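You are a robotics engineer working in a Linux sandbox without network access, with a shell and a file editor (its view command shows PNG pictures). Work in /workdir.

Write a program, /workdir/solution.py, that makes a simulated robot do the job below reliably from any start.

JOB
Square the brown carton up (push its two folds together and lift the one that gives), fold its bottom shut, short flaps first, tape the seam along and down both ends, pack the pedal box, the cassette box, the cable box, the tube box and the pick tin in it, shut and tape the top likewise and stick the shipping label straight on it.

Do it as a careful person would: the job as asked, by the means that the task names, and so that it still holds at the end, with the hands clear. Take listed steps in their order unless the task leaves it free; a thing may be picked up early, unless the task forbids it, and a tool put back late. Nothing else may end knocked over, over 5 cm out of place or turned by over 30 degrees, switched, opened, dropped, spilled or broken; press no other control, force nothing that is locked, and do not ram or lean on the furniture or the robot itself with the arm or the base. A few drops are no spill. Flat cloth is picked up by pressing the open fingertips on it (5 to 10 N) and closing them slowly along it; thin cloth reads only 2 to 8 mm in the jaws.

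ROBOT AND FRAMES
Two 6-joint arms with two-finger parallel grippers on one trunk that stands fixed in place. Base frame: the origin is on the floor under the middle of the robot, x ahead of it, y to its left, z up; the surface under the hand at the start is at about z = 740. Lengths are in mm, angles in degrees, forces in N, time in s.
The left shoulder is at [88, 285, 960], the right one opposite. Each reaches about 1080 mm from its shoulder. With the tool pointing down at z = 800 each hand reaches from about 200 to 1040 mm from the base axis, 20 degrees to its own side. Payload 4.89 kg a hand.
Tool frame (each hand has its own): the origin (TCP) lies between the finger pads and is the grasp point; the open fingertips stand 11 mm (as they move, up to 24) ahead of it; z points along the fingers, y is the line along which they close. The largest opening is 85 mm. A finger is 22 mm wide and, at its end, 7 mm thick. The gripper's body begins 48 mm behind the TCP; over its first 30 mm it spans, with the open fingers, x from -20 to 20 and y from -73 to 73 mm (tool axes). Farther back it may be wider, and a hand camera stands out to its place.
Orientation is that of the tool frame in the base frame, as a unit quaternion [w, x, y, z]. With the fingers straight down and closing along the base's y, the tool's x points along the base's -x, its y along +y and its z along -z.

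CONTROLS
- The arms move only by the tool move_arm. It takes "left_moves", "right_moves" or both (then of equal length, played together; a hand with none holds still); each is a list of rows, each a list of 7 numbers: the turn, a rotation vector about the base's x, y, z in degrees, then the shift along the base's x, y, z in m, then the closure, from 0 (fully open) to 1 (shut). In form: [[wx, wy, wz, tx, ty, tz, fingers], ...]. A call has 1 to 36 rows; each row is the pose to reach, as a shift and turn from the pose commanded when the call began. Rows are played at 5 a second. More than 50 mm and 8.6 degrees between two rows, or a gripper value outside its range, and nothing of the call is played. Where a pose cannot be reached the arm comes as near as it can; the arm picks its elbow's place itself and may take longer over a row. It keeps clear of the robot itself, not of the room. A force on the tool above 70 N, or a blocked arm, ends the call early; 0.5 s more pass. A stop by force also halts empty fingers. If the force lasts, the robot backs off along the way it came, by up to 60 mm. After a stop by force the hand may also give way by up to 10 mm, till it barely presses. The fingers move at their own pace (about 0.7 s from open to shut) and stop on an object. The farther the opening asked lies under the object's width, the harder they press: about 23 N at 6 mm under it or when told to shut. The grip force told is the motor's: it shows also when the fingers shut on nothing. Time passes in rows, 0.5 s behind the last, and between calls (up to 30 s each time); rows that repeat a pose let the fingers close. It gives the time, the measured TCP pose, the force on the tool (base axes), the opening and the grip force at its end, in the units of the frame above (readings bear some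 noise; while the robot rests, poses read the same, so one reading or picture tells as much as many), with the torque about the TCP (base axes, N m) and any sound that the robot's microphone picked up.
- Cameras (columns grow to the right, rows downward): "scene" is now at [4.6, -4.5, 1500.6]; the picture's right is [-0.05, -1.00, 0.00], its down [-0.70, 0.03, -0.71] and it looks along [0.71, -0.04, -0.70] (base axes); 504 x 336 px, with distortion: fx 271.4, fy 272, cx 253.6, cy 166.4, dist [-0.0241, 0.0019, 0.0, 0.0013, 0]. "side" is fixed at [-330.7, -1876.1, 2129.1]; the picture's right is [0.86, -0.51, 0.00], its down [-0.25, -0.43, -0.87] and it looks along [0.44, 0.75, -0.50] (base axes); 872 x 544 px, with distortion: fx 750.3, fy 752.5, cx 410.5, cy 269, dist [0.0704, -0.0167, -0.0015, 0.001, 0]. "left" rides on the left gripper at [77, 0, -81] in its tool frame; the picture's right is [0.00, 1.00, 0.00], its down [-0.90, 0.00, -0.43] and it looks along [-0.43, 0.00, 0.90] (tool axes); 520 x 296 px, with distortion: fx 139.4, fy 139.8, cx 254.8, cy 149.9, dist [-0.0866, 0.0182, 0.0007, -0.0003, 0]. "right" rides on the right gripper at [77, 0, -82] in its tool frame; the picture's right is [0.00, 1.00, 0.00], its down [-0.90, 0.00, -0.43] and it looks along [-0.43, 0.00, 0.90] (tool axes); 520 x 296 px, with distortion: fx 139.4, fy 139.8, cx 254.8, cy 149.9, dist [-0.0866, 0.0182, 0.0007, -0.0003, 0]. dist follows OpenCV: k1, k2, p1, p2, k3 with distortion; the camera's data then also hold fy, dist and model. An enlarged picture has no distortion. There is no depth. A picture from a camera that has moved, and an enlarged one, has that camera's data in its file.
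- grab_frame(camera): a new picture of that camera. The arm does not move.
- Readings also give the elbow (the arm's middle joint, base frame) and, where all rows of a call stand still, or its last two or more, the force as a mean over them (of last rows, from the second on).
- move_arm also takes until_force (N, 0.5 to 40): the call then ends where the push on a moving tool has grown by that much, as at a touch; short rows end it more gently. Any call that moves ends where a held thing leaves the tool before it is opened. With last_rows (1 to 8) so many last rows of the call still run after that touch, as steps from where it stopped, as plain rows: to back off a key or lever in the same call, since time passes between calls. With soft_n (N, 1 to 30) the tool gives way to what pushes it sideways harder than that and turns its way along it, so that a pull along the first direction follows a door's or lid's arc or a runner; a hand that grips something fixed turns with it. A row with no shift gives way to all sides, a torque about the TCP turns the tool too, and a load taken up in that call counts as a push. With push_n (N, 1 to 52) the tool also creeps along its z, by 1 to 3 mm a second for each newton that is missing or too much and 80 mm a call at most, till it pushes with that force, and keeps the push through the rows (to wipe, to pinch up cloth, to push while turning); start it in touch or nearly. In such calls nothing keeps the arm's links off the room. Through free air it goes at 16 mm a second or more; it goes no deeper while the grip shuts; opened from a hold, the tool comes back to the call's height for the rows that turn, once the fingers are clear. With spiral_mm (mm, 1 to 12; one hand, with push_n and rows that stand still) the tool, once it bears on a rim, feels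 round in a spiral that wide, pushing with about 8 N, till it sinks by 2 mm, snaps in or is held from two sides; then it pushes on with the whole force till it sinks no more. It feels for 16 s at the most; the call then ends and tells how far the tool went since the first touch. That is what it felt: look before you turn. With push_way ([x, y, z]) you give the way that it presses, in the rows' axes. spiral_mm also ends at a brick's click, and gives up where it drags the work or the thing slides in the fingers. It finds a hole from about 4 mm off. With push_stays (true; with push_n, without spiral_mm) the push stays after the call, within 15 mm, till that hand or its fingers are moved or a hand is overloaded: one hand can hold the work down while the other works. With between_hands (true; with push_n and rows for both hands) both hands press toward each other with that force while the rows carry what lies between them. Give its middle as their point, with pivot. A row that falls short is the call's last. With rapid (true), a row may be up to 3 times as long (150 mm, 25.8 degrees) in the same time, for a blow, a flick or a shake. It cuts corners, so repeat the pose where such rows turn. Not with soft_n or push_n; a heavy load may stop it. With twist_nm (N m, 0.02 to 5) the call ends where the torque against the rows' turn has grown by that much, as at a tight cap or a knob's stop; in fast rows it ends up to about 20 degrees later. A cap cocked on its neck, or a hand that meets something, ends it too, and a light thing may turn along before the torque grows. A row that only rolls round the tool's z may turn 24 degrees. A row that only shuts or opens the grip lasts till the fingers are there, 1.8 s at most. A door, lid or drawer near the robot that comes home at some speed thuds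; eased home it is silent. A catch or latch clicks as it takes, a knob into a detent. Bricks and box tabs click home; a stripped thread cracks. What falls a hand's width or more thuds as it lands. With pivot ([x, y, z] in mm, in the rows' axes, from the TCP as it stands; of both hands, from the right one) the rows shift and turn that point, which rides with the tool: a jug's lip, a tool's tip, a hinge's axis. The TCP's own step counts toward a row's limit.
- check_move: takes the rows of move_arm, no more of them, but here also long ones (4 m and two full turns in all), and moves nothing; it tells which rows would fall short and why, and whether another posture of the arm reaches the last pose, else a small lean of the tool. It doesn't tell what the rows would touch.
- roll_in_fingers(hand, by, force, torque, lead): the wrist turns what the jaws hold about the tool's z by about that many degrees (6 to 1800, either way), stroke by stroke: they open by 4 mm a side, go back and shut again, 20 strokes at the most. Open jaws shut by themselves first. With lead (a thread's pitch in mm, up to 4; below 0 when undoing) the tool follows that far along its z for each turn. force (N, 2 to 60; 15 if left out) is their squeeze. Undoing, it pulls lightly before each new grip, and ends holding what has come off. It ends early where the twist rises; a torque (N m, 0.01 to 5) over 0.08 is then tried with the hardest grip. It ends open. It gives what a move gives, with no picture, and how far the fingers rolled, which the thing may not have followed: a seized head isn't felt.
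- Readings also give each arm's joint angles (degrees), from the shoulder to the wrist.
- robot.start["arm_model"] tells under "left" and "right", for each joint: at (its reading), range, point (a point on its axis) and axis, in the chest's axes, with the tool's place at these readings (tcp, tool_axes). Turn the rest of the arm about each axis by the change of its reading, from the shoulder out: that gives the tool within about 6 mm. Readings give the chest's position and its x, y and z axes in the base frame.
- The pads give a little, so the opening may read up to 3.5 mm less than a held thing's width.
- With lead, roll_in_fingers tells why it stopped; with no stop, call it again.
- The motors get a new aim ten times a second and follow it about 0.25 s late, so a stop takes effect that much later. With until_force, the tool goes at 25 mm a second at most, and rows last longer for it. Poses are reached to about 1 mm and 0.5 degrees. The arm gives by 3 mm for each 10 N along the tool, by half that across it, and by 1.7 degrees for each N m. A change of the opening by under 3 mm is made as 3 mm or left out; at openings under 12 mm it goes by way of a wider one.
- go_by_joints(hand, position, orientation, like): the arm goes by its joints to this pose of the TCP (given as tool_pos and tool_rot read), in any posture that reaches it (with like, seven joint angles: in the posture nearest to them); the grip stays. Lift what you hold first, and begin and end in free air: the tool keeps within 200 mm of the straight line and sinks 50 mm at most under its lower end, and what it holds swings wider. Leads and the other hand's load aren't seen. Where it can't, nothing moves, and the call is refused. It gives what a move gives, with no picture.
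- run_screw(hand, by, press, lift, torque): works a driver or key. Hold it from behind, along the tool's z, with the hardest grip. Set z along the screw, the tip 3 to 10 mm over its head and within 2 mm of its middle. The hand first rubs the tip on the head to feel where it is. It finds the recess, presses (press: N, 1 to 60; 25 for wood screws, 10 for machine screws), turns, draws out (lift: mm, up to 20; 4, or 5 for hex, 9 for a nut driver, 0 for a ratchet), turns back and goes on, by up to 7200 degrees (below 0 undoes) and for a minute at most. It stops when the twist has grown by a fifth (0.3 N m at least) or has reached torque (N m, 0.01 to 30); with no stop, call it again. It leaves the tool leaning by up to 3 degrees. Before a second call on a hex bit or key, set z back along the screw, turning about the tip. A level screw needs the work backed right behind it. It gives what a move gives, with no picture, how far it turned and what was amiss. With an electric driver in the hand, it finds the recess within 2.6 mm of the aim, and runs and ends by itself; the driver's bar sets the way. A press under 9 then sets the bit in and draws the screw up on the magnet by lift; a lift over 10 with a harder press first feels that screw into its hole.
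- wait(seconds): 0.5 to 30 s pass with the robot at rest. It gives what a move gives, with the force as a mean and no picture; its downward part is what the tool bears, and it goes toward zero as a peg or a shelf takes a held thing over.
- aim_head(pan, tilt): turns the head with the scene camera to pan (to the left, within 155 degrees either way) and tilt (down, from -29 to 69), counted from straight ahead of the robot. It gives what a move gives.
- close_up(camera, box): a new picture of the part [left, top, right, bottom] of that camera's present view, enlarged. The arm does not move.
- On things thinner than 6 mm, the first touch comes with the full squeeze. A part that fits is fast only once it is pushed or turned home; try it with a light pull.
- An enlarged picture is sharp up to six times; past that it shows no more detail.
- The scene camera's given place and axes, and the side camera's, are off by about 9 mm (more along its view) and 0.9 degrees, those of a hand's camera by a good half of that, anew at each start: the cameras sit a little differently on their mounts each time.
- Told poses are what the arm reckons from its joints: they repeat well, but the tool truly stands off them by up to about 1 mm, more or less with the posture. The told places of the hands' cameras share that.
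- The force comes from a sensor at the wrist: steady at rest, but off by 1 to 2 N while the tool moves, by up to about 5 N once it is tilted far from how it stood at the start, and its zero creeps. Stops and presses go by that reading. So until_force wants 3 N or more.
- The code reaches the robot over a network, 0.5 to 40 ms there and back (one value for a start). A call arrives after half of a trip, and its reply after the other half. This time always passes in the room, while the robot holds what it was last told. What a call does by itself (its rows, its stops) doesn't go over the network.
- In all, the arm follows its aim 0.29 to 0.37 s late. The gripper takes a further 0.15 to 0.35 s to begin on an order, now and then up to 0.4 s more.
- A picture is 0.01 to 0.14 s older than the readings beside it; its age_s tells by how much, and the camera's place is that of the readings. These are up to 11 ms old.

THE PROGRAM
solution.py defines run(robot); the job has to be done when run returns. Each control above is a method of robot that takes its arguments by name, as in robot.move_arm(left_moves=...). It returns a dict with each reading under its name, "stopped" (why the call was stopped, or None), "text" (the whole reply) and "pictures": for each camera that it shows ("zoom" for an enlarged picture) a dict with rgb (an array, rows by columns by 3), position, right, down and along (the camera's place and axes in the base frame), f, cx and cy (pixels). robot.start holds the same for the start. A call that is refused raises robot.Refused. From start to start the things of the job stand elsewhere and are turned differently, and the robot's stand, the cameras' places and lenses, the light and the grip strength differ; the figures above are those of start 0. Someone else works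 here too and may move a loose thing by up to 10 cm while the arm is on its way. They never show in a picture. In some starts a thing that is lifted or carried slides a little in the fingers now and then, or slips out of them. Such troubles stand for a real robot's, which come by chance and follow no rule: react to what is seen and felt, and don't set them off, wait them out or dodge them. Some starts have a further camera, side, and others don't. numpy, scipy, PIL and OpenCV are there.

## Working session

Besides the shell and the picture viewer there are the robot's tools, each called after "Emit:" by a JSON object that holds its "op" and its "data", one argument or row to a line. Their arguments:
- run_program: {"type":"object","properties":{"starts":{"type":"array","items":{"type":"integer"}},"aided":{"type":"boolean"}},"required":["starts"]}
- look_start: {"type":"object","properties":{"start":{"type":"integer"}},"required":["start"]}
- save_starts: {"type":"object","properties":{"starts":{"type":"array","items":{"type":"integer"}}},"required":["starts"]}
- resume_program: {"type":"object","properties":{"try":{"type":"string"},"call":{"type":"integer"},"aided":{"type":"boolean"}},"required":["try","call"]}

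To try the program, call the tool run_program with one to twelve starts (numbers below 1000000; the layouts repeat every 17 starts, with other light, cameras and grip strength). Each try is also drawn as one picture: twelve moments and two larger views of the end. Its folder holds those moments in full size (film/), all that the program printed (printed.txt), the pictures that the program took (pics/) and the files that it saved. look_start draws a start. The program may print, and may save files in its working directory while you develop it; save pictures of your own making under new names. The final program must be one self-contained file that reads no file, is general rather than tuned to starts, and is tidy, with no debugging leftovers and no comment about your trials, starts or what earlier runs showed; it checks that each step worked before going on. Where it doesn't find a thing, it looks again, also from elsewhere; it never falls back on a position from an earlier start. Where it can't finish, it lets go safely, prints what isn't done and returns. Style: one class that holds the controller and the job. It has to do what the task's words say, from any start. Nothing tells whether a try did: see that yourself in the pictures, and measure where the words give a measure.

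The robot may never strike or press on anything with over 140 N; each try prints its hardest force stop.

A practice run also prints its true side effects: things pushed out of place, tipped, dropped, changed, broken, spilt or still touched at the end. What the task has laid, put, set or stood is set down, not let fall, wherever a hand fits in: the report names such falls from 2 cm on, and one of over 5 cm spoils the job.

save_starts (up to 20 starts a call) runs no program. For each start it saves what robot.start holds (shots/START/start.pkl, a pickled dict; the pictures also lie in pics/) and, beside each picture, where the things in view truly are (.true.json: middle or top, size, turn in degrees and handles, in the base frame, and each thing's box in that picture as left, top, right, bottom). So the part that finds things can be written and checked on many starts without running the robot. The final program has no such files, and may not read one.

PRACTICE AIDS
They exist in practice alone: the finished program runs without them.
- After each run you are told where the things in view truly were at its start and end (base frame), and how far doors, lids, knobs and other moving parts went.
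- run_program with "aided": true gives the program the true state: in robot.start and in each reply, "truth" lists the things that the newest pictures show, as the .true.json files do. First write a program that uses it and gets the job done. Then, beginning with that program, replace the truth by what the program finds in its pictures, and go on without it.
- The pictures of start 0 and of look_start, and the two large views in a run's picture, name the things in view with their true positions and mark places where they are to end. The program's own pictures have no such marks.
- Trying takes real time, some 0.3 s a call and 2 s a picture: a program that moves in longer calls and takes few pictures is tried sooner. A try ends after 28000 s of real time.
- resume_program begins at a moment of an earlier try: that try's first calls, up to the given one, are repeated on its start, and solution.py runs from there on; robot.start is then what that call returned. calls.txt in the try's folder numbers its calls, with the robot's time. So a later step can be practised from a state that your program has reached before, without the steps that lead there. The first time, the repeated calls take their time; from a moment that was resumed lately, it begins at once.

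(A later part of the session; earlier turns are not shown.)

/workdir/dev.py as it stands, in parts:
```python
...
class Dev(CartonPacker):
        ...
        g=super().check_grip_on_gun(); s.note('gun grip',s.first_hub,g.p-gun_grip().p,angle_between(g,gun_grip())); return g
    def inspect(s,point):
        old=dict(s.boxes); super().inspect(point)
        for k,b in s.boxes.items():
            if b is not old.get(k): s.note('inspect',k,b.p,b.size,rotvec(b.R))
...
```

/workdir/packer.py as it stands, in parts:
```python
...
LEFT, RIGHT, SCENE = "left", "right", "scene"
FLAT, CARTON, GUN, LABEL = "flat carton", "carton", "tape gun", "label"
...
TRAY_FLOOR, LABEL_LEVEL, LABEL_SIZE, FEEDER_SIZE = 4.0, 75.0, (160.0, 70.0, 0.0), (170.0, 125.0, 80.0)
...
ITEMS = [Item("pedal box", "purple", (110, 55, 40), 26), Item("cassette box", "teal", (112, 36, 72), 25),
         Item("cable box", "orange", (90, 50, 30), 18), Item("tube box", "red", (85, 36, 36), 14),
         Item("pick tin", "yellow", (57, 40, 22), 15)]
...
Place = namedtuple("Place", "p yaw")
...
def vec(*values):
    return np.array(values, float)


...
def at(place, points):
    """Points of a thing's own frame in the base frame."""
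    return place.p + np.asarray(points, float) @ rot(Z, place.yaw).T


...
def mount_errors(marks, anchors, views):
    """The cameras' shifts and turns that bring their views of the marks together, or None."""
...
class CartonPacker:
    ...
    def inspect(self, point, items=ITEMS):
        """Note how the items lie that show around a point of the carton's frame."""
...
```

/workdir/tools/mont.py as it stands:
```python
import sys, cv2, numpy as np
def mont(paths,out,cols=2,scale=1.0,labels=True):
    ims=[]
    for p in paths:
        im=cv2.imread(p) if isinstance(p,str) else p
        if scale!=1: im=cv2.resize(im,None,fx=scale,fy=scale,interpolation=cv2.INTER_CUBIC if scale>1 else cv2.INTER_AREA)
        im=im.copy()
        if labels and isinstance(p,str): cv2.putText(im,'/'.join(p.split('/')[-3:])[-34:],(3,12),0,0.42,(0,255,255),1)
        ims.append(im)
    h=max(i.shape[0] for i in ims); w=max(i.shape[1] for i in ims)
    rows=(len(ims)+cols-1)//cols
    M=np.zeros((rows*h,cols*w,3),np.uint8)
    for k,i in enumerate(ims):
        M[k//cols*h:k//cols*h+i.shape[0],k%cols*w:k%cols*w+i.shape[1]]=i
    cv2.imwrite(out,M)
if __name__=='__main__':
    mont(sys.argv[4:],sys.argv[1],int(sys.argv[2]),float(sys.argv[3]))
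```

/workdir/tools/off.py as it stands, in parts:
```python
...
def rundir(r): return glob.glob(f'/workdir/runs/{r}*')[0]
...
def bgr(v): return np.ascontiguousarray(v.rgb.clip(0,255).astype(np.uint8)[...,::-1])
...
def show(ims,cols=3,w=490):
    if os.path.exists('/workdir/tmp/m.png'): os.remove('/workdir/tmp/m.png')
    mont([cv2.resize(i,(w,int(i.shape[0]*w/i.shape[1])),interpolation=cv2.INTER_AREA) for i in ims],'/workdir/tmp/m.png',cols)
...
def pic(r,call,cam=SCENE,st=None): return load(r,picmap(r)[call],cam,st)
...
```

Emit:
{"op": "run_program", "data": {
  "starts": [61,62,63,64,65,66,67,68],
  "aided": true
}}

```text
start 61: the program ran to its end; ended at 466 s after 269 calls; force stops 0; side effects: none; picture: runs/095_start61/film.png
truly, at the start (base frame, mm): pedal box middle [840.0, 415.0, 764.0], turned -89.0 degrees; brown carton inside top [676.0, 97.0, 818.0], turned -70.0 degrees; cassette box middle [750.0, 418.0, 780.0], turned -94.0 degrees; cable box middle [656.0, 432.0, 759.0], turned -88.0 degrees; tube box middle [806.0, 304.0, 762.0], turned -4.0 degrees; pick tin middle [667.0, 316.0, 755.0], turned 2.0 degrees; shipping label middle [764.0, -434.0, 815.0], turned -76.0 degrees; brown carton back bottom flap middle [685.0, -59.0, 751.0], turned to 0.0 degrees (shut 90.0, open 0.0); white order tray middle [744.0, 378.0, 746.0], turned -92.0 degrees; brown carton right bottom flap middle [701.0, -90.0, 744.0], turned to -0.0 degrees (shut 90.0, open 0.0); brown carton front bottom flap middle [635.0, 82.0, 742.0], turned to 0.0 degrees (shut 90.0, open 0.0); brown carton left bottom flap middle [626.0, 117.0, 748.0], turned to 0.0 degrees (shut 90.0, open 0.0); brown carton back wall middle [769.0, -29.0, 751.0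], turned to 178.0 degrees (shut 90.0, open 0.0); red tape gun middle [754.0, -241.0, 769.0], turned 1.0 degrees; brown carton left wall middle [706.0, 146.0, 748.0], turned to 2.0 degrees (shut 90.0, open 0.0); brown carton back top flap middle [852.0, 1.0, 751.0], turned to 0.0 degrees (shut 90.0, open 0.0)
truly, at the end (base frame, mm): brown carton middle [749.0, 55.0, 792.0], turned -39.0 degrees; pedal box middle [654.0, 32.0, 767.0], turned 52.0 degrees; brown carton inside top [700.0, -4.0, 748.0], turned -39.0 degrees; cassette box middle [750.0, 418.0, 780.0], turned -94.0 degrees; cable box middle [656.0, 432.0, 759.0], turned -88.0 degrees; tube box middle [806.0, 304.0, 762.0], turned -4.0 degrees; pick tin middle [667.0, 316.0, 755.0], turned 2.0 degrees; shipping label middle [764.0, -434.0, 815.0], turned -76.0 degrees; brown carton front top flap middle [749.0, 55.0, 881.0], turned to 0.1 degrees (shut 90.0, open 0.0); brown carton back top flap middle [638.0, -81.0, 875.0], turned to -34.0 degrees (shut 90.0, open 0.0); brown carton right top flap middle [787.0, -76.0, 877.0], turned to 0.0 degrees (shut 90.0, open 0.0); brown carton left top flap middle [614.0, 66.0, 877.0], turned to 0.0 degrees (shut 90.0, open 0.0); brown carton back wall middle [652.0, -64.0, 792.0], turned to 90.5 degrees (shut 90.0, open 0.0); brown carton right wall middle [787.0, -76.0, 792.0], turned to 89.5 degrees (shut 90.0, open 0.0); brown carton left wall middle [614.0, 66.0, 792.0], turned to 89.5 degrees (shut 90.0, open 0.0); brown carton front bottom flap middle [725.0, 25.0, 742.0], turned to 90.1 degrees (shut 90.0, open 0.0)
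truly, parts that move: brown carton back bottom flap turns from 90 (shut) to 0 (open) degrees: 0 at the start, 0 to 90.3 on the way, 90 at the end; brown carton right bottom flap turns from 90 (shut) to 0 (open) degrees: -0 at the start, -0 to 98.8 on the way, 89.8 at the end; brown carton front bottom flap turns from 90 (shut) to 0 (open) degrees: 0 at the start, -1.3 to 90.3 on the way, 90.1 at the end; brown carton left bottom flap turns from 90 (shut) to 0 (open) degrees: 0 at the start, 0 to 98.3 on the way, 89.7 at the end; brown carton back wall turns from 90 (shut) to 0 (open) degrees: 178 at the start, 88 to 178 on the way, 90.5 at the end; brown carton left wall turns from 90 (shut) to 0 (open) degrees: 2 at the start, 2 to 92.1 on the way, 89.5 at the end; brown carton back top flap turns from 90 (shut) to 0 (open) degrees: 0 at the start, -38.4 to 2.6 on the way, -34 at the end; brown carton left top flap turns from 90 (shut) to 0 (open) degrees: 0 at the start, 0 to 0 on the way, 0 at the end
[65] t=48 MISS flat carton (743,41,20.4) 0.31
[105] STOP stopped in row 3 (right hand): the held thing left the tool; the commanded pose is now the measured one
[269] t=466 FAILED 5  * [self.retrieve]), tries=5)
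    ~~~~~~~~~~~~^^^^^^^^^^^^^^^^^^^^^^^^^^^^^^^^^^^^^^^^^^^^^^^^^^^^^^^^^^^^^^^^^^^^^^^^
  File "/workdir/packer.py", line 1087, in attempt
    return step(*arguments)
  File "/workdir/packer.py", line 1908, in pack_item
    self.stow(item, grasp)
    ~~~~~~~~~^^^^^^^^^^^^^
  File "/workdir/packer.py", line 1899, in stow
    self.inspect(np.zeros(3), [item])
    ~~~~~~~~~~~~^^^^^^^^^^^^^^^^^^^^^
TypeError: Dev.inspect() takes 2 positional arguments but 3 were given

start 62: the program ran to its end; ended at 469 s after 263 calls; force stops 0; side effects: none; picture: runs/095_start62/film.png
truly, at the start (base frame, mm): pedal box middle [713.0, 258.0, 764.0], turned 94.0 degrees; brown carton inside top [720.0, -25.0, 818.0], turned -62.0 degrees; cassette box middle [803.0, 259.0, 780.0], turned 89.0 degrees; cable box middle [898.0, 250.0, 759.0], turned 95.0 degrees; tube box middle [742.0, 370.0, 762.0], turned 179.0 degrees; pick tin middle [882.0, 364.0, 755.0], turned -175.0 degrees; shipping label middle [916.0, -549.0, 815.0], turned -75.0 degrees; brown carton back bottom flap middle [751.0, -179.0, 751.0], turned to 0.0 degrees (shut 90.0, open 0.0); brown carton front bottom flap middle [681.0, -46.0, 742.0], turned to 0.0 degrees (shut 90.0, open 0.0); brown carton left bottom flap middle [668.0, -13.0, 748.0], turned to 0.0 degrees (shut 90.0, open 0.0); brown carton right bottom flap middle [771.0, -208.0, 744.0], turned to -0.0 degrees (shut 90.0, open 0.0); brown carton back wall middle [830.0, -137.0, 751.0], turned to 178.0 degrees (shut 90.0, open 0.0); brown carton left wall middle [743.0, 27.0, 748.0], turned to 2.0 degrees (shut 90.0, open 0.0); brown carton right wall middle [846.0, -168.0, 744.0], turned to 2.0 degrees (shut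 90.0, open 0.0); white order tray middle [808.0, 299.0, 746.0], turned 91.0 degrees; red tape gun middle [791.0, -371.0, 769.0], turned 3.0 degrees
truly, at the end (base frame, mm): brown carton middle [768.0, 46.0, 792.0], turned -41.0 degrees; pedal box middle [678.0, 32.0, 767.0], turned -131.0 degrees; brown carton inside top [718.0, -12.0, 748.0], turned -41.0 degrees; cassette box middle [803.0, 259.0, 780.0], turned 89.0 degrees; cable box middle [898.0, 250.0, 759.0], turned 95.0 degrees; tube box middle [742.0, 370.0, 762.0], turned 179.0 degrees; pick tin middle [882.0, 364.0, 755.0], turned -175.0 degrees; shipping label middle [916.0, -549.0, 815.0], turned -75.0 degrees; brown carton front top flap middle [768.0, 46.0, 881.0], turned to 0.1 degrees (shut 90.0, open 0.0); brown carton back top flap middle [658.0, -90.0, 875.0], turned to -33.3 degrees (shut 90.0, open 0.0); brown carton right top flap middle [804.0, -87.0, 877.0], turned to 0.3 degrees (shut 90.0, open 0.0); brown carton left top flap middle [635.0, 59.0, 877.0], turned to 0.0 degrees (shut 90.0, open 0.0); brown carton back wall middle [672.0, -74.0, 792.0], turned to 92.3 degrees (shut 90.0, open 0.0); brown carton right wall middle [804.0, -88.0, 792.0], turned to 87.7 degrees (shut 90.0, open 0.0); brown carton left wall middle [635.0, 59.0, 792.0], turned to 87.7 degrees (shut 90.0, open 0.0); brown carton front bottom flap middle [743.0, 17.0, 742.0], turned to 90.1 degrees (shut 90.0, open 0.0)
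truly, parts that move: brown carton back bottom flap turns from 90 (shut) to 0 (open) degrees: 0 at the start, 0 to 90.3 on the way, 90 at the end; brown carton front bottom flap turns from 90 (shut) to 0 (open) degrees: 0 at the start, 0 to 90.3 on the way, 90.1 at the end; brown carton left bottom flap turns from 90 (shut) to 0 (open) degrees: 0 at the start, 0 to 100.1 on the way, 89.7 at the end; brown carton right bottom flap turns from 90 (shut) to 0 (open) degrees: -0 at the start, -0.1 to 97.9 on the way, 89.8 at the end; brown carton back wall turns from 90 (shut) to 0 (open) degrees: 178 at the start, 85.1 to 178 on the way, 92.3 at the end; brown carton left wall turns from 90 (shut) to 0 (open) degrees: 2 at the start, 2 to 94.9 on the way, 87.7 at the end; brown carton right wall turns from 90 (shut) to 0 (open) degrees: 2 at the start, 2 to 94.9 on the way, 87.7 at the end; brown carton left top flap turns from 90 (shut) to 0 (open) degrees: 0 at the start, 0 to 0 on the way, 0 at the end
[247] t=435 MISS pedal box
[263] t=469 FAILED 5  * [self.retrieve]), tries=5)
    ~~~~~~~~~~~~^^^^^^^^^^^^^^^^^^^^^^^^^^^^^^^^^^^^^^^^^^^^^^^^^^^^^^^^^^^^^^^^^^^^^^^^
  File "/workdir/packer.py", line 1087, in attempt
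    return step(*arguments)
  File "/workdir/packer.py", line 1908, in pack_item
    self.stow(item, grasp)
    ~~~~~~~~~^^^^^^^^^^^^^
  File "/workdir/packer.py", line 1899, in stow
    self.inspect(np.zeros(3), [item])
    ~~~~~~~~~~~~^^^^^^^^^^^^^^^^^^^^^
TypeError: Dev.inspect() takes 2 positional arguments but 3 were given

start 63: the program ran to its end; ended at 437 s after 260 calls; force stops 0; side effects: none; picture: runs/095_start63/film.png
truly, at the start (base frame, mm): pedal box middle [871.0, 372.0, 764.0], turned -87.0 degrees; brown carton inside top [720.0, 40.0, 818.0], turned -68.0 degrees; cassette box middle [781.0, 371.0, 780.0], turned -92.0 degrees; cable box middle [686.0, 381.0, 759.0], turned -86.0 degrees; tube box middle [842.0, 260.0, 762.0], turned -2.0 degrees; pick tin middle [702.0, 266.0, 755.0], turned 4.0 degrees; shipping label middle [812.0, -489.0, 815.0], turned -110.0 degrees; white order tray middle [776.0, 331.0, 746.0], turned -90.0 degrees; brown carton back bottom flap middle [734.0, -116.0, 751.0], turned to 0.0 degrees (shut 90.0, open 0.0); brown carton right bottom flap middle [750.0, -147.0, 744.0], turned to -0.0 degrees (shut 90.0, open 0.0); red tape gun middle [767.0, -276.0, 769.0], turned 6.0 degrees; brown carton front bottom flap middle [679.0, 23.0, 742.0], turned to 0.0 degrees (shut 90.0, open 0.0); brown carton left wall middle [749.0, 89.0, 748.0], turned to 2.0 degrees (shut 90.0, open 0.0); brown carton left bottom flap middle [670.0, 58.0, 748.0], turned to 0.0 degrees (shut 90.0, open 0.0); brown carton left top flap middle [828.0, 120.0, 748.0], turned to 0.0 degrees (shut 90.0, open 0.0); brown carton back wall middle [816.0, -83.0, 751.0], turned to 178.0 degrees (shut 90.0, open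 0.0)
truly, at the end (base frame, mm): brown carton middle [766.0, 42.0, 792.0], turned -42.0 degrees; pedal box middle [674.0, 28.0, 767.0], turned 49.0 degrees; brown carton inside top [715.0, -15.0, 748.0], turned -42.0 degrees; cassette box middle [781.0, 371.0, 780.0], turned -92.0 degrees; cable box middle [686.0, 381.0, 759.0], turned -86.0 degrees; tube box middle [842.0, 260.0, 762.0], turned -2.0 degrees; pick tin middle [702.0, 266.0, 755.0], turned 4.0 degrees; shipping label middle [812.0, -489.0, 815.0], turned -110.0 degrees; brown carton front top flap middle [766.0, 42.0, 881.0], turned to 0.1 degrees (shut 90.0, open 0.0); brown carton back top flap middle [654.0, -92.0, 875.0], turned to -33.8 degrees (shut 90.0, open 0.0); brown carton right top flap middle [800.0, -92.0, 877.0], turned to 0.5 degrees (shut 90.0, open 0.0); brown carton left top flap middle [634.0, 58.0, 877.0], turned to 0.0 degrees (shut 90.0, open 0.0); brown carton back wall middle [668.0, -76.0, 792.0], turned to 92.5 degrees (shut 90.0, open 0.0); brown carton left wall middle [634.0, 58.0, 792.0], turned to 87.5 degrees (shut 90.0, open 0.0); brown carton right wall middle [800.0, -92.0, 792.0], turned to 87.5 degrees (shut 90.0, open 0.0); brown carton front bottom flap middle [740.0, 14.0, 742.0], turned to 90.1 degrees (shut 90.0, open 0.0)
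truly, parts that move: brown carton back bottom flap turns from 90 (shut) to 0 (open) degrees: 0 at the start, 0 to 90.3 on the way, 90 at the end; brown carton right bottom flap turns from 90 (shut) to 0 (open) degrees: -0 at the start, -0 to 98.5 on the way, 89.8 at the end; brown carton front bottom flap turns from 90 (shut) to 0 (open) degrees: 0 at the start, 0 to 90.3 on the way, 90.1 at the end; brown carton left wall turns from 90 (shut) to 0 (open) degrees: 2 at the start, 2 to 94.8 on the way, 87.5 at the end; brown carton left bottom flap turns from 90 (shut) to 0 (open) degrees: 0 at the start, 0 to 98.4 on the way, 89.8 at the end; brown carton left top flap turns from 90 (shut) to 0 (open) degrees: 0 at the start, 0 to 0 on the way, 0 at the end; brown carton back wall turns from 90 (shut) to 0 (open) degrees: 178 at the start, 85.2 to 178 on the way, 92.5 at the end; brown carton front top flap turns from 90 (shut) to 0 (open) degrees: 0 at the start, 0 to 3.5 on the way, 0.1 at the end
[65] t=46 MISS flat carton (786,-13,23.5) 0.38
[260] t=438 FAILED 5  * [self.retrieve]), tries=5)
    ~~~~~~~~~~~~^^^^^^^^^^^^^^^^^^^^^^^^^^^^^^^^^^^^^^^^^^^^^^^^^^^^^^^^^^^^^^^^^^^^^^^^
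  File "/workdir/packer.py", line 1087, in attempt
    return step(*arguments)
  File "/workdir/packer.py", line 1908, in pack_item
    self.stow(item, grasp)
    ~~~~~~~~~^^^^^^^^^^^^^
  File "/workdir/packer.py", line 1899, in stow
    self.inspect(np.zeros(3), [item])
    ~~~~~~~~~~~~^^^^^^^^^^^^^^^^^^^^^
TypeError: Dev.inspect() takes 2 positional arguments but 3 were given

start 64: the program ran to its end; ended at 440 s after 252 calls; force stops 0; side effects: none; picture: runs/095_start64/film.png
truly, at the start (base frame, mm): pedal box middle [737.0, 405.0, 764.0], turned 8.0 degrees; brown carton inside top [745.0, -40.0, 818.0], turned -90.0 degrees; cassette box middle [745.0, 315.0, 780.0], turned 3.0 degrees; cable box middle [743.0, 220.0, 759.0], turned 9.0 degrees; tube box middle [851.0, 385.0, 762.0], turned 93.0 degrees; pick tin middle [856.0, 245.0, 755.0], turned 99.0 degrees; shipping label middle [857.0, -545.0, 815.0], turned -90.0 degrees; brown carton back bottom flap middle [701.0, -190.0, 751.0], turned to 0.0 degrees (shut 90.0, open 0.0); brown carton right bottom flap middle [705.0, -225.0, 744.0], turned to -0.0 degrees (shut 90.0, open 0.0); brown carton front bottom flap middle [701.0, -40.0, 742.0], turned to 0.0 degrees (shut 90.0, open 0.0); brown carton back wall middle [790.0, -190.0, 751.0], turned to 178.0 degrees (shut 90.0, open 0.0); brown carton left bottom flap middle [705.0, -5.0, 748.0], turned to 0.0 degrees (shut 90.0, open 0.0)
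truly, at the end (base frame, mm): brown carton middle [766.0, 41.0, 792.0], turned -42.0 degrees; pedal box middle [674.0, 28.0, 767.0], turned 48.0 degrees; brown carton inside top [715.0, -16.0, 748.0], turned -42.0 degrees; cassette box middle [745.0, 315.0, 780.0], turned 3.0 degrees; cable box middle [743.0, 220.0, 759.0], turned 9.0 degrees; tube box middle [851.0, 385.0, 762.0], turned 93.0 degrees; pick tin middle [856.0, 245.0, 755.0], turned 99.0 degrees; shipping label middle [857.0, -545.0, 815.0], turned -90.0 degrees; brown carton front top flap middle [766.0, 41.0, 881.0], turned to 0.3 degrees (shut 90.0, open 0.0); brown carton back top flap middle [654.0, -92.0, 875.0], turned to -33.7 degrees (shut 90.0, open 0.0); brown carton left top flap middle [634.0, 57.0, 877.0], turned to 0.0 degrees (shut 90.0, open 0.0); brown carton right top flap middle [800.0, -92.0, 877.0], turned to 0.4 degrees (shut 90.0, open 0.0); brown carton back wall middle [668.0, -77.0, 792.0], turned to 92.4 degrees (shut 90.0, open 0.0); brown carton left wall middle [634.0, 57.0, 792.0], turned to 87.6 degrees (shut 90.0, open 0.0); brown carton right wall middle [800.0, -93.0, 792.0], turned to 87.6 degrees (shut 90.0, open 0.0); brown carton front bottom flap middle [741.0, 13.0, 742.0], turned to 90.1 degrees (shut 90.0, open 0.0)
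truly, parts that move: brown carton back bottom flap turns from 90 (shut) to 0 (open) degrees: 0 at the start, 0 to 90.3 on the way, 90 at the end; brown carton right bottom flap turns from 90 (shut) to 0 (open) degrees: -0 at the start, -0 to 98.6 on the way, 89.8 at the end; brown carton front bottom flap turns from 90 (shut) to 0 (open) degrees: 0 at the start, 0 to 90.3 on the way, 90.1 at the end; brown carton back wall turns from 90 (shut) to 0 (open) degrees: 178 at the start, 84.7 to 178 on the way, 92.4 at the end; brown carton left bottom flap turns from 90 (shut) to 0 (open) degrees: 0 at the start, 0 to 99.4 on the way, 89.7 at the end; brown carton left wall turns from 90 (shut) to 0 (open) degrees: 2 at the start, 2 to 95.3 on the way, 87.6 at the end; brown carton left top flap turns from 90 (shut) to 0 (open) degrees: 0 at the start, 0 to 0 on the way, 0 at the end; brown carton front top flap turns from 90 (shut) to 0 (open) degrees: 0 at the start, 0 to 3.9 on the way, 0.3 at the end
[14] t=6 MISS cable box
[15] t=6 MISS cable box
[252] t=440 FAILED 5  * [self.retrieve]), tries=5)
    ~~~~~~~~~~~~^^^^^^^^^^^^^^^^^^^^^^^^^^^^^^^^^^^^^^^^^^^^^^^^^^^^^^^^^^^^^^^^^^^^^^^^
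  File "/workdir/packer.py", line 1087, in attempt
    return step(*arguments)
  File "/workdir/packer.py", line 1908, in pack_item
    self.stow(item, grasp)
    ~~~~~~~~~^^^^^^^^^^^^^
  File "/workdir/packer.py", line 1899, in stow
    self.inspect(np.zeros(3), [item])
    ~~~~~~~~~~~~^^^^^^^^^^^^^^^^^^^^^
TypeError: Dev.inspect() takes 2 positional arguments but 3 were given

start 65: the program ran to its end; ended at 81 s after 128 calls; force stops 0; side effects: none; picture: runs/095_start65/film.png
truly, at the start (base frame, mm): pedal box middle [793.0, 567.0, 764.0], turned -84.0 degrees; brown carton inside top [818.0, 97.0, 818.0], turned 81.0 degrees; cassette box middle [703.0, 563.0, 780.0], turned -89.0 degrees; cable box middle [608.0, 568.0, 759.0], turned -83.0 degrees; tube box middle [769.0, 454.0, 762.0], turned 1.0 degrees; pick tin middle [628.0, 454.0, 755.0], turned 7.0 degrees; shipping label middle [747.0, -445.0, 815.0], turned -78.0 degrees; white order tray middle [700.0, 523.0, 746.0], turned -87.0 degrees; brown carton left top flap middle [684.0, 82.0, 748.0], turned to 0.0 degrees (shut 90.0, open 0.0); brown carton right top flap middle [719.0, 300.0, 744.0], turned to -0.0 degrees (shut 90.0, open 0.0); brown carton front top flap middle [686.0, 117.0, 742.0], turned to 0.0 degrees (shut 90.0, open 0.0); brown carton back top flap middle [709.0, 266.0, 751.0], turned to 0.0 degrees (shut 90.0, open 0.0); red tape gun middle [721.0, -242.0, 769.0], turned 2.0 degrees; brown carton left wall middle [768.0, 69.0, 748.0], turned to 2.0 degrees (shut 90.0, open 0.0)
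truly, at the end (base frame, mm): brown carton middle [774.0, 104.0, 742.0], turned 81.0 degrees; pedal box middle [793.0, 567.0, 764.0], turned -84.0 degrees; brown carton inside top [818.0, 97.0, 818.0], turned 81.0 degrees; cassette box middle [703.0, 563.0, 780.0], turned -89.0 degrees; cable box middle [608.0, 568.0, 759.0], turned -83.0 degrees; tube box middle [769.0, 454.0, 762.0], turned 1.0 degrees; pick tin middle [628.0, 454.0, 755.0], turned 7.0 degrees; shipping label middle [747.0, -445.0, 815.0], turned -78.0 degrees; white order tray middle [700.0, 523.0, 746.0], turned -87.0 degrees; label feeder middle [750.0, -444.0, 777.0], turned -78.0 degrees; brown carton right top flap middle [719.0, 300.0, 744.0], turned to -0.0 degrees (shut 90.0, open 0.0); brown carton back top flap middle [709.0, 266.0, 751.0], turned to 0.0 degrees (shut 90.0, open 0.0)
truly, parts that move: brown carton left top flap turns from 90 (shut) to 0 (open) degrees: 0 at the start, 0 to 0 on the way, 0 at the end; brown carton right top flap turns from 90 (shut) to 0 (open) degrees: -0 at the start, -0 to -0 on the way, -0 at the end; brown carton front top flap turns from 90 (shut) to 0 (open) degrees: 0 at the start, 0 to 0 on the way, 0 at the end; brown carton back top flap turns from 90 (shut) to 0 (open) degrees: 0 at the start, 0 to 0 on the way, 0 at the end; brown carton left wall turns from 90 (shut) to 0 (open) degrees: 2 at the start, 2 to 2 on the way, 2 at the end; brown carton right wall turns from 90 (shut) to 0 (open) degrees: 2 at the start, 2 to 2 on the way, 2 at the end; brown carton back wall turns from 90 (shut) to 0 (open) degrees: 178 at the start, 178 to 178 on the way, 178 at the end; brown carton right bottom flap turns from 90 (shut) to 0 (open) degrees: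 -0 at the start, -0 to -0 on the way, -0 at the end
Trying again: the cameras do not agree.
Trying again: the cameras do not agree.
[128] t=80 FAILED 0       ~~~~~~~~~~~~^^^^^^^^^^^^^
  File "/workdir/packer.py", line 1091, in attempt
    return step(*arguments)
  File "/workdir/packer.py", line 1177, in survey
    self.calibrate()
    ~~~~~~~~~~~~~~^^
  File "/workdir/dev.py", line 79, in calibrate
    super().calibrate(); s.note('mounts',np.concatenate(list(s.mounts.values())))
    ~~~~~~~~~~~~~~~~~^^
  File "/workdir/packer.py", line 1236, in calibrate
    raise RuntimeError("the cameras do not agree")
RuntimeError: the cameras do not agree

start 66: the program ran to its end; ended at 426 s after 250 calls; force stops 0; side effects: none; picture: runs/095_start66/film.png
truly, at the start (base frame, mm): brown carton middle [775.0, 63.0, 742.0], turned -78.0 degrees; pedal box middle [911.0, 396.0, 764.0], turned -84.0 degrees; brown carton inside top [732.0, 54.0, 818.0], turned -78.0 degrees; cassette box middle [822.0, 391.0, 780.0], turned -89.0 degrees; cable box middle [726.0, 395.0, 759.0], turned -83.0 degrees; tube box middle [888.0, 283.0, 762.0], turned 1.0 degrees; pick tin middle [748.0, 281.0, 755.0], turned 7.0 degrees; shipping label middle [790.0, -488.0, 815.0], turned -85.0 degrees; brown carton back bottom flap middle [720.0, -102.0, 751.0], turned to 0.0 degrees (shut 90.0, open 0.0); brown carton front bottom flap middle [689.0, 45.0, 742.0], turned to 0.0 degrees (shut 90.0, open 0.0); brown carton back wall middle [806.0, -83.0, 751.0], turned to 178.0 degrees (shut 90.0, open 0.0); brown carton left bottom flap middle [685.0, 80.0, 748.0], turned to 0.0 degrees (shut 90.0, open 0.0); red tape gun middle [787.0, -268.0, 769.0], turned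 -6.0 degrees; brown carton left wall middle [768.0, 98.0, 748.0], turned to 2.0 degrees (shut 90.0, open 0.0); white order tray middle [819.0, 351.0, 746.0], turned -87.0 degrees; brown carton back top flap middle [893.0, -65.0, 751.0], turned to 0.0 degrees (shut 90.0, open 0.0)
truly, at the end (base frame, mm): brown carton middle [763.0, 54.0, 792.0], turned -39.0 degrees; pedal box middle [671.0, 36.0, 767.0], turned 51.0 degrees; brown carton inside top [714.0, -5.0, 748.0], turned -39.0 degrees; cassette box middle [821.0, 391.0, 780.0], turned -89.0 degrees; cable box middle [726.0, 395.0, 759.0], turned -83.0 degrees; tube box middle [888.0, 283.0, 762.0], turned 1.0 degrees; pick tin middle [748.0, 281.0, 755.0], turned 7.0 degrees; shipping label middle [790.0, -488.0, 815.0], turned -85.0 degrees; brown carton front top flap middle [763.0, 55.0, 881.0], turned to -0.2 degrees (shut 90.0, open 0.0); brown carton back top flap middle [654.0, -83.0, 875.0], turned to -33.8 degrees (shut 90.0, open 0.0); brown carton right top flap middle [802.0, -77.0, 877.0], turned to 0.0 degrees (shut 90.0, open 0.0); brown carton left top flap middle [629.0, 65.0, 877.0], turned to 0.0 degrees (shut 90.0, open 0.0); brown carton back wall middle [668.0, -66.0, 792.0], turned to 91.1 degrees (shut 90.0, open 0.0); brown carton right wall middle [802.0, -77.0, 792.0], turned to 88.9 degrees (shut 90.0, open 0.0); brown carton left wall middle [629.0, 65.0, 792.0], turned to 88.9 degrees (shut 90.0, open 0.0); brown carton front bottom flap middle [739.0, 25.0, 742.0], turned to 90.1 degrees (shut 90.0, open 0.0)
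truly, parts that move: brown carton back bottom flap turns from 90 (shut) to 0 (open) degrees: 0 at the start, 0 to 90.3 on the way, 90 at the end; brown carton front bottom flap turns from 90 (shut) to 0 (open) degrees: 0 at the start, -1.2 to 90.3 on the way, 90.1 at the end; brown carton back wall turns from 90 (shut) to 0 (open) degrees: 178 at the start, 87.9 to 178 on the way, 91.1 at the end; brown carton left bottom flap turns from 90 (shut) to 0 (open) degrees: 0 at the start, 0 to 98.5 on the way, 89.8 at the end; brown carton left wall turns from 90 (shut) to 0 (open) degrees: 2 at the start, 2 to 92.1 on the way, 88.9 at the end; brown carton back top flap turns from 90 (shut) to 0 (open) degrees: 0 at the start, -37.8 to 1.8 on the way, -33.8 at the end; brown carton left top flap turns from 90 (shut) to 0 (open) degrees: 0 at the start, 0 to 0 on the way, 0 at the end; brown carton front top flap turns from 90 (shut) to 0 (open) degrees: 0 at the start, -0.3 to 4.2 on the way, -0.2 at the end
[64] t=44 MISS flat carton (791,-10,11.8) 0.35
[91] STOP stopped in row 3 (right hand): the held thing left the tool; the commanded pose is now the measured one
[250] t=426 FAILED 5  * [self.retrieve]), tries=5)
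    ~~~~~~~~~~~~^^^^^^^^^^^^^^^^^^^^^^^^^^^^^^^^^^^^^^^^^^^^^^^^^^^^^^^^^^^^^^^^^^^^^^^^
  File "/workdir/packer.py", line 1087, in attempt
    return step(*arguments)
  File "/workdir/packer.py", line 1908, in pack_item
    self.stow(item, grasp)
    ~~~~~~~~~^^^^^^^^^^^^^
  File "/workdir/packer.py", line 1899, in stow
    self.inspect(np.zeros(3), [item])
    ~~~~~~~~~~~~^^^^^^^^^^^^^^^^^^^^^
TypeError: Dev.inspect() takes 2 positional arguments but 3 were given

start 67: the program ran to its end; ended at 481 s after 264 calls; force stops 0; side effects: none; picture: runs/095_start67/film.png
truly, at the start (base frame, mm): brown carton middle [759.0, 45.0, 742.0], turned -54.0 degrees; pedal box middle [912.0, 374.0, 764.0], turned -106.0 degrees; brown carton inside top [723.0, 18.0, 818.0], turned -54.0 degrees; cassette box middle [827.0, 403.0, 780.0], turned -111.0 degrees; cable box middle [740.0, 444.0, 759.0], turned -105.0 degrees; tube box middle [847.0, 278.0, 762.0], turned -21.0 degrees; pick tin middle [717.0, 330.0, 755.0], turned -15.0 degrees; shipping label middle [881.0, -488.0, 815.0], turned -85.0 degrees; brown carton front bottom flap middle [687.0, -8.0, 742.0], turned to 0.0 degrees (shut 90.0, open 0.0); brown carton left bottom flap middle [669.0, 22.0, 748.0], turned to 0.0 degrees (shut 90.0, open 0.0); brown carton back bottom flap middle [776.0, -129.0, 751.0], turned to 0.0 degrees (shut 90.0, open 0.0); white order tray middle [809.0, 367.0, 746.0], turned -109.0 degrees; brown carton right bottom flap middle [800.0, -155.0, 744.0], turned to -0.0 degrees (shut 90.0, open 0.0); red tape gun middle [802.0, -316.0, 769.0], turned -9.0 degrees; brown carton left wall middle [738.0, 73.0, 748.0], turned to 2.0 degrees (shut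 90.0, open 0.0); brown carton back wall middle [848.0, -76.0, 751.0], turned to 178.0 degrees (shut 90.0, open 0.0)
truly, at the end (base frame, mm): brown carton middle [754.0, 46.0, 792.0], turned -41.0 degrees; pedal box middle [662.0, 33.0, 767.0], turned -130.0 degrees; brown carton inside top [704.0, -12.0, 748.0], turned -41.0 degrees; cassette box middle [827.0, 403.0, 780.0], turned -111.0 degrees; cable box middle [740.0, 444.0, 759.0], turned -105.0 degrees; tube box middle [847.0, 278.0, 762.0], turned -21.0 degrees; pick tin middle [717.0, 330.0, 755.0], turned -15.0 degrees; shipping label middle [881.0, -488.0, 815.0], turned -85.0 degrees; brown carton front top flap middle [754.0, 46.0, 881.0], turned to 0.0 degrees (shut 90.0, open 0.0); brown carton back top flap middle [643.0, -89.0, 875.0], turned to -33.6 degrees (shut 90.0, open 0.0); brown carton right top flap middle [790.0, -86.0, 877.0], turned to 0.8 degrees (shut 90.0, open 0.0); brown carton left top flap middle [621.0, 60.0, 877.0], turned to 0.0 degrees (shut 90.0, open 0.0); brown carton back wall middle [657.0, -73.0, 792.0], turned to 91.6 degrees (shut 90.0, open 0.0); brown carton right wall middle [790.0, -87.0, 792.0], turned to 88.4 degrees (shut 90.0, open 0.0); brown carton left wall middle [621.0, 60.0, 792.0], turned to 88.4 degrees (shut 90.0, open 0.0); brown carton front bottom flap middle [729.0, 17.0, 742.0], turned to 90.1 degrees (shut 90.0, open 0.0)
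truly, parts that move: brown carton front bottom flap turns from 90 (shut) to 0 (open) degrees: 0 at the start, 0 to 90.3 on the way, 90.1 at the end; brown carton left bottom flap turns from 90 (shut) to 0 (open) degrees: 0 at the start, 0 to 99 on the way, 89.7 at the end; brown carton back bottom flap turns from 90 (shut) to 0 (open) degrees: 0 at the start, 0 to 90.3 on the way, 90 at the end; brown carton right bottom flap turns from 90 (shut) to 0 (open) degrees: -0 at the start, -0 to 98.4 on the way, 89.8 at the end; brown carton left wall turns from 90 (shut) to 0 (open) degrees: 2 at the start, 2 to 94.2 on the way, 88.4 at the end; brown carton back wall turns from 90 (shut) to 0 (open) degrees: 178 at the start, 85.8 to 178 on the way, 91.6 at the end; brown carton left top flap turns from 90 (shut) to 0 (open) degrees: 0 at the start, 0 to 0 on the way, 0 at the end; brown carton front top flap turns from 90 (shut) to 0 (open) degrees: 0 at the start, 0 to 4.4 on the way, 0 at the end
[78] t=70 MISS flat carton (710,-7,6.4) 0.32
[104] STOP stopped in row 3 (right hand): the held thing left the tool; the commanded pose is now the measured one
[264] t=481 FAILED 5  * [self.retrieve]), tries=5)
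    ~~~~~~~~~~~~^^^^^^^^^^^^^^^^^^^^^^^^^^^^^^^^^^^^^^^^^^^^^^^^^^^^^^^^^^^^^^^^^^^^^^^^
  File "/workdir/packer.py", line 1087, in attempt
    return step(*arguments)
  File "/workdir/packer.py", line 1908, in pack_item
    self.stow(item, grasp)
    ~~~~~~~~~^^^^^^^^^^^^^
  File "/workdir/packer.py", line 1899, in stow
    self.inspect(np.zeros(3), [item])
    ~~~~~~~~~~~~^^^^^^^^^^^^^^^^^^^^^
TypeError: Dev.inspect() takes 2 positional arguments but 3 were given

start 68: the program ran to its end; ended at 429 s after 247 calls; force stops 0; side effects: none; picture: runs/095_start68/film.png
truly, at the start (base frame, mm): brown carton middle [763.0, 57.0, 742.0], turned -93.0 degrees; pedal box middle [830.0, 388.0, 764.0], turned -84.0 degrees; brown carton inside top [718.0, 59.0, 818.0], turned -93.0 degrees; cassette box middle [740.0, 383.0, 780.0], turned -89.0 degrees; cable box middle [645.0, 387.0, 759.0], turned -83.0 degrees; tube box middle [807.0, 275.0, 762.0], turned 1.0 degrees; pick tin middle [667.0, 273.0, 755.0], turned 7.0 degrees; shipping label middle [735.0, -451.0, 815.0], turned -74.0 degrees; white order tray middle [738.0, 343.0, 746.0], turned -87.0 degrees; brown carton back bottom flap middle [667.0, -89.0, 751.0], turned to 0.0 degrees (shut 90.0, open 0.0); brown carton back wall middle [756.0, -93.0, 751.0], turned to 178.0 degrees (shut 90.0, open 0.0); brown carton front bottom flap middle [674.0, 61.0, 742.0], turned to 0.0 degrees (shut 90.0, open 0.0); brown carton left bottom flap middle [680.0, 96.0, 748.0], turned to 0.0 degrees (shut 90.0, open 0.0); red tape gun middle [756.0, -267.0, 769.0], turned -5.0 degrees; brown carton left wall middle [765.0, 92.0, 748.0], turned to 2.0 degrees (shut 90.0, open 0.0);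 brown carton back top flap middle [845.0, -97.0, 751.0], turned to 0.0 degrees (shut 90.0, open 0.0)
truly, at the end (base frame, mm): brown carton middle [766.0, 68.0, 792.0], turned -41.0 degrees; pedal box middle [676.0, 54.0, 767.0], turned 50.0 degrees; brown carton inside top [716.0, 10.0, 748.0], turned -41.0 degrees; cassette box middle [740.0, 383.0, 780.0], turned -89.0 degrees; cable box middle [645.0, 387.0, 759.0], turned -83.0 degrees; tube box middle [807.0, 275.0, 762.0], turned 1.0 degrees; pick tin middle [667.0, 273.0, 755.0], turned 7.0 degrees; shipping label middle [735.0, -451.0, 815.0], turned -74.0 degrees; brown carton front top flap middle [766.0, 68.0, 881.0], turned to 0.0 degrees (shut 90.0, open 0.0); brown carton back top flap middle [654.0, -66.0, 875.0], turned to -33.6 degrees (shut 90.0, open 0.0); brown carton right top flap middle [801.0, -65.0, 877.0], turned to 0.5 degrees (shut 90.0, open 0.0); brown carton left top flap middle [632.0, 82.0, 877.0], turned to 0.0 degrees (shut 90.0, open 0.0); brown carton back wall middle [668.0, -50.0, 792.0], turned to 91.3 degrees (shut 90.0, open 0.0); brown carton right wall middle [801.0, -65.0, 792.0], turned to 88.7 degrees (shut 90.0, open 0.0); brown carton left wall middle [632.0, 82.0, 792.0], turned to 88.7 degrees (shut 90.0, open 0.0); brown carton front bottom flap middle [741.0, 39.0, 742.0], turned to 90.1 degrees (shut 90.0, open 0.0)
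truly, parts that move: brown carton back bottom flap turns from 90 (shut) to 0 (open) degrees: 0 at the start, 0 to 90.3 on the way, 90 at the end; brown carton back wall turns from 90 (shut) to 0 (open) degrees: 178 at the start, 87.1 to 178 on the way, 91.3 at the end; brown carton front bottom flap turns from 90 (shut) to 0 (open) degrees: 0 at the start, 0 to 90.3 on the way, 90.1 at the end; brown carton left bottom flap turns from 90 (shut) to 0 (open) degrees: 0 at the start, 0 to 99.1 on the way, 89.7 at the end; brown carton left wall turns from 90 (shut) to 0 (open) degrees: 2 at the start, 2 to 92.9 on the way, 88.7 at the end; brown carton back top flap turns from 90 (shut) to 0 (open) degrees: 0 at the start, -38 to 1.9 on the way, -33.6 at the end; brown carton left top flap turns from 90 (shut) to 0 (open) degrees: 0 at the start, 0 to 0 on the way, 0 at the end; brown carton front top flap turns from 90 (shut) to 0 (open) degrees: 0 at the start, -0.1 to 4.1 on the way, 0 at the end
[91] STOP stopped in row 3 (right hand): the held thing left the tool; the commanded pose is now the measured one
[247] t=429 FAILED 5  * [self.retrieve]), tries=5)
    ~~~~~~~~~~~~^^^^^^^^^^^^^^^^^^^^^^^^^^^^^^^^^^^^^^^^^^^^^^^^^^^^^^^^^^^^^^^^^^^^^^^^
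  File "/workdir/packer.py", line 1087, in attempt
    return step(*arguments)
  File "/workdir/packer.py", line 1908, in pack_item
    self.stow(item, grasp)
    ~~~~~~~~~^^^^^^^^^^^^^
  File "/workdir/packer.py", line 1899, in stow
    self.inspect(np.zeros(3), [item])
    ~~~~~~~~~~~~^^^^^^^^^^^^^^^^^^^^^
TypeError: Dev.inspect() takes 2 positional arguments but 3 were given
```

```bash
cd /workdir
sed -i 's/def inspect(s,point):/def inspect(s,point,*a):/; s/super().inspect(point)/super().inspect(point,*a)/' dev.py
cat > tools/sig.py <<'EOF'
import sys,inspect; sys.path[:0]=['/workdir','/workdir/tmp']
import gundev,packer,dev
for C in (dev.Dev,gundev.G):
    for n,f in vars(C).items():
        b=getattr(packer.CartonPacker,n,None)
        if callable(f) and b and n!='__init__':
            a,c=inspect.signature(f),inspect.signature(b)
            if '*' not in str(a) and len(a.parameters)!=len(c.parameters): print('MISMATCH',n,a,c)
print(max(len(l) for l in open('/workdir/packer.py').read().split('\n')),'cols')
EOF
python3 tools/sig.py; head -30 runs/095_start65/notes.txt | cut -c1-120; python3 - <<'EOF'
import sys; sys.path.insert(0,'/workdir/tools')
from off import *
r='095_start65'; st=dict(gains={},table=740.,mounts={c:np.zeros(6) for c in (SCENE,LEFT,RIGHT)})
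print(open(rundir(r)+'/calls.txt').read().split('\n')[18:38])
ims=[bgr(pic(r,c,SCENE,st)) for c in (20,24,29,34,21,26,31,36)]
show(ims,4,370)
EOF
```

```text
120 cols
[7] t=6 glance tape gun (622,-263,1.3) 0.91
[9] t=6 glance label (738,-445,11.5) 0.98
[11] t=6 glance pedal box (787,553,-84.5) 0.95
[13] t=6 glance cassette box (700,549,-90.6) 0.96
[15] t=6 glance cable box (606,555,-84.2) 0.91
[17] t=6 glance tube box (763,441,1.1) 0.76
[19] t=6 glance pick tin (624,441,7.2) 0.81
[39] t=23 glance label (738,-445,11.5) 0.98
[40] t=23 glance pedal box (787,553,-84.6) 0.95
[41] t=23 glance cassette box (700,549,-90.5) 0.96
[42] t=23 glance cable box (606,555,-84.2) 0.91
[43] t=23 glance tube box (763,441,1.1) 0.77
[44] t=23 glance pick tin (624,441,7.2) 0.81
[55] t=36 glance tape gun (621,-263,1.5) 0.91
[56] t=36 glance label (738,-445,11.5) 0.98
[57] t=36 glance pedal box (787,553,-84.8) 0.95
[58] t=36 glance cassette box (700,549,-90.5) 0.96
[59] t=36 glance cable box (606,555,-84.2) 0.91
[60] t=36 glance tube box (764,441,1.0) 0.77
[61] t=36 glance pick tin (624,441,7.2) 0.81
[81] t=52 glance label (737,-445,11.8) 0.98
[82] t=52 glance pedal box (787,553,-84.8) 0.96
[83] t=52 glance cassette box (700,549,-90.5) 0.96
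[84] t=52 glance cable box (606,555,-84.2) 0.91
[85] t=52 glance tube box (763,441,1.2) 0.77
[86] t=52 glance pick tin (624,441,7.2) 0.81
[97] t=64 glance tape gun (621,-263,1.5) 0.91
[98] t=64 glance label (738,-445,11.5) 0.98
[99] t=64 glance pedal box (787,553,-84.6) 0.96
[100] t=64 glance cassette box (700,549,-90.6) 0.96
['19 8.4 s close_up', '20 8.6 s close_up', '21 8.7 s close_up', '22 11.9 s move_arm', '23 12.0 s grab_frame', '24 12.0 s close_up', '25 12.0 s grab_frame', '26 12.1 s close_up', '27 15.3 s move_arm', '28 15.4 s grab_frame', '29 15.4 s close_up', '30 15.4 s grab_frame', '31 15.5 s close_up', '32 18.7 s move_arm', '33 18.8 s grab_frame', '34 18.8 s close_up', '35 18.8 s grab_frame', '36 18.9 s close_up', '37 19.9 s move_arm', '38 23.4 s move_arm']
```

View /workdir/tmp/m.png

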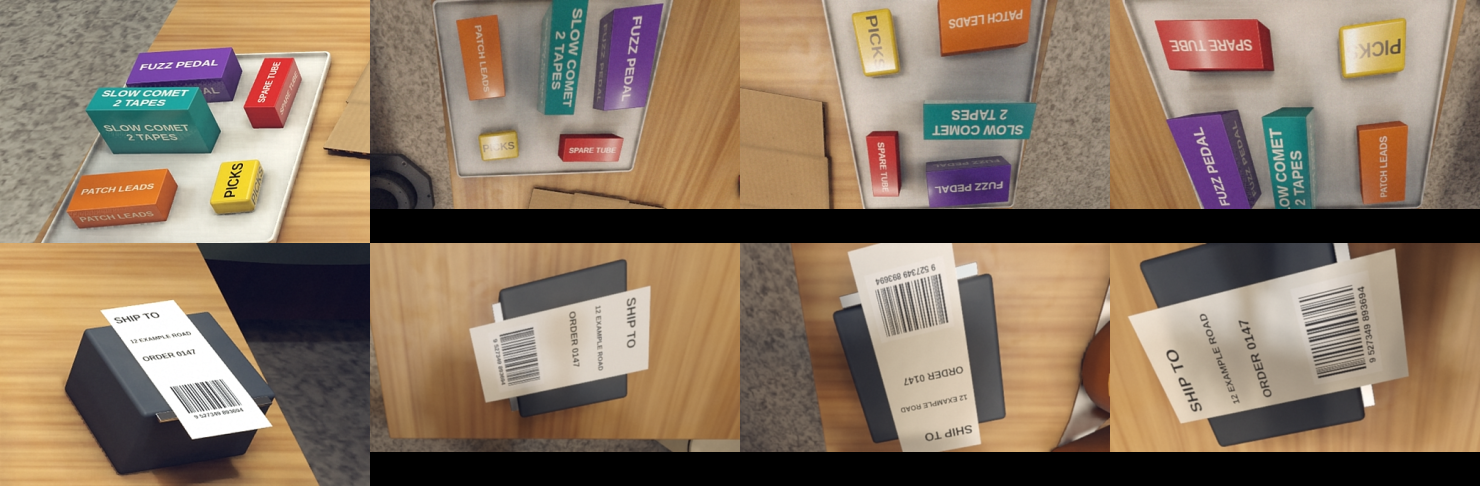

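```bash
cd /workdir && cat > tmp/cal.py <<'EOF'
import sys,re; sys.path.insert(0,'/workdir/tools')
from off import *
st0=dict(gains={},table=740.,mounts={c:np.zeros(6) for c in (SCENE,LEFT,RIGHT)})
def data(r):
    P={}; txt=open(rundir(r)+'/notes.txt').read()
    for l in txt.split('\n'):
        m=re.match(r'\[(\d+)\].* glance ([a-z ]+) \((-?\d+),(-?\d+),([-\d.]+)\) ([\d.]+)',l)
        if m and m[2] not in P and float(m[6])>.7: P[m[2]]=(float(m[3]),float(m[4]),float(m[5])); n=int(m[1])
        if len(P)==7: break
    label=Place(vec(*P[LABEL][:2],LABEL_LEVEL),P[LABEL][2])
    marks={LEFT:[(Place(vec(*P[it.name][:2],TRAY_FLOOR+it.size[2]),P[it.name][2]),vec(*it.size[:2])/2-3) for it in ITEMS],
           RIGHT:[(Place(at(label,(x,0,0)),label.yaw),vec(30,40)) for x in (-35,35)]}
    g=lambda k:pic(r,n+k,SCENE,st0)
    return marks,{LEFT:g(1),RIGHT:g(2)},{LEFT:[g(5),g(10),g(15)],RIGHT:[g(7),g(12),g(17)]}
if __name__=='__main__':
    real=packer.least_squares
    def spy(f,x,**k):
        s=real(f,x,**k); print(k,s.x,'\n  ',np.linalg.norm(s.fun[:-18].reshape(-1,2),axis=1)); return s
    packer.least_squares=spy
    for r in sys.argv[1:]: print(mount_errors(*data(r)) is not None)
EOF
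python3 tmp/cal.py 095_start65 095_start66
```

```text
{'loss': 'soft_l1'} [ -3.6   0.7 -12.8   0.1  -0.2   0.1   2.    1.8   0.7   0.2  -0.1  -0.2   0.    0.    0.    0.    0.    0. ] 
   [0.2 0.  0.1 0.2 0.  0.1 0.1 0.1 0.  0.1 0.1 0.3 0.1]
{'loss': 'cauchy'} [ -3.7  -0.2 -12.7   0.1  -0.1   0.    2.    1.8   0.7   0.2  -0.1  -0.2   0.    0.    0.    0.    0.    0. ] 
   [0.2 0.  0.1 0.3 0.1 0.1 0.1 0.2 0.1 0.1 0.1 0.1 0.3 0.1]
{'loss': 'cauchy'} [ -3.7  -0.1 -12.7   0.1  -0.1   0.    2.    1.8   0.7   0.2  -0.1  -0.2   0.    0.    0.    0.    0.    0. ] 
   [0.2 0.  0.2 0.3 0.1 0.  0.1 0.2 0.1 0.1 0.1 0.1 0.3 0.1]
False
{'loss': 'soft_l1'} [-3.2  3.7 -9.5  0.5  0.  -0.1  2.4  2.   6.5 -0.3 -0.5 -0.1  1.1  2.2  6.5 -0.  -0.2 -0. ] 
   [0.1 0.3 0.3 0.1 0.1 0.2 0.3 0.2 0.3 0.4 0.3 0.1 0.2 0.  0.2 0.1 0.2 0. ]
{'loss': 'cauchy'} [-3.2  3.6 -9.3  0.5  0.  -0.2  2.5  2.2  6.5 -0.2 -0.6 -0.1  1.5  2.2  5.3 -0.1 -0.2 -0.1] 
   [0.1 0.2 0.2 0.1 0.  0.1 0.2 0.1 0.1 0.3 0.2 0.2 0.1 0.1 0.1 0.2 0.1 0.2 0.1]
{'loss': 'cauchy'} [-3.2  3.6 -9.3  0.5  0.  -0.2  2.5  2.2  6.5 -0.2 -0.6 -0.1  1.5  2.2  5.5 -0.1 -0.2 -0.1] 
   [0.1 0.2 0.2 0.1 0.  0.1 0.2 0.1 0.1 0.3 0.2 0.2 0.1 0.1 0.1 0.2 0.1 0.2 0.1]
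True
```

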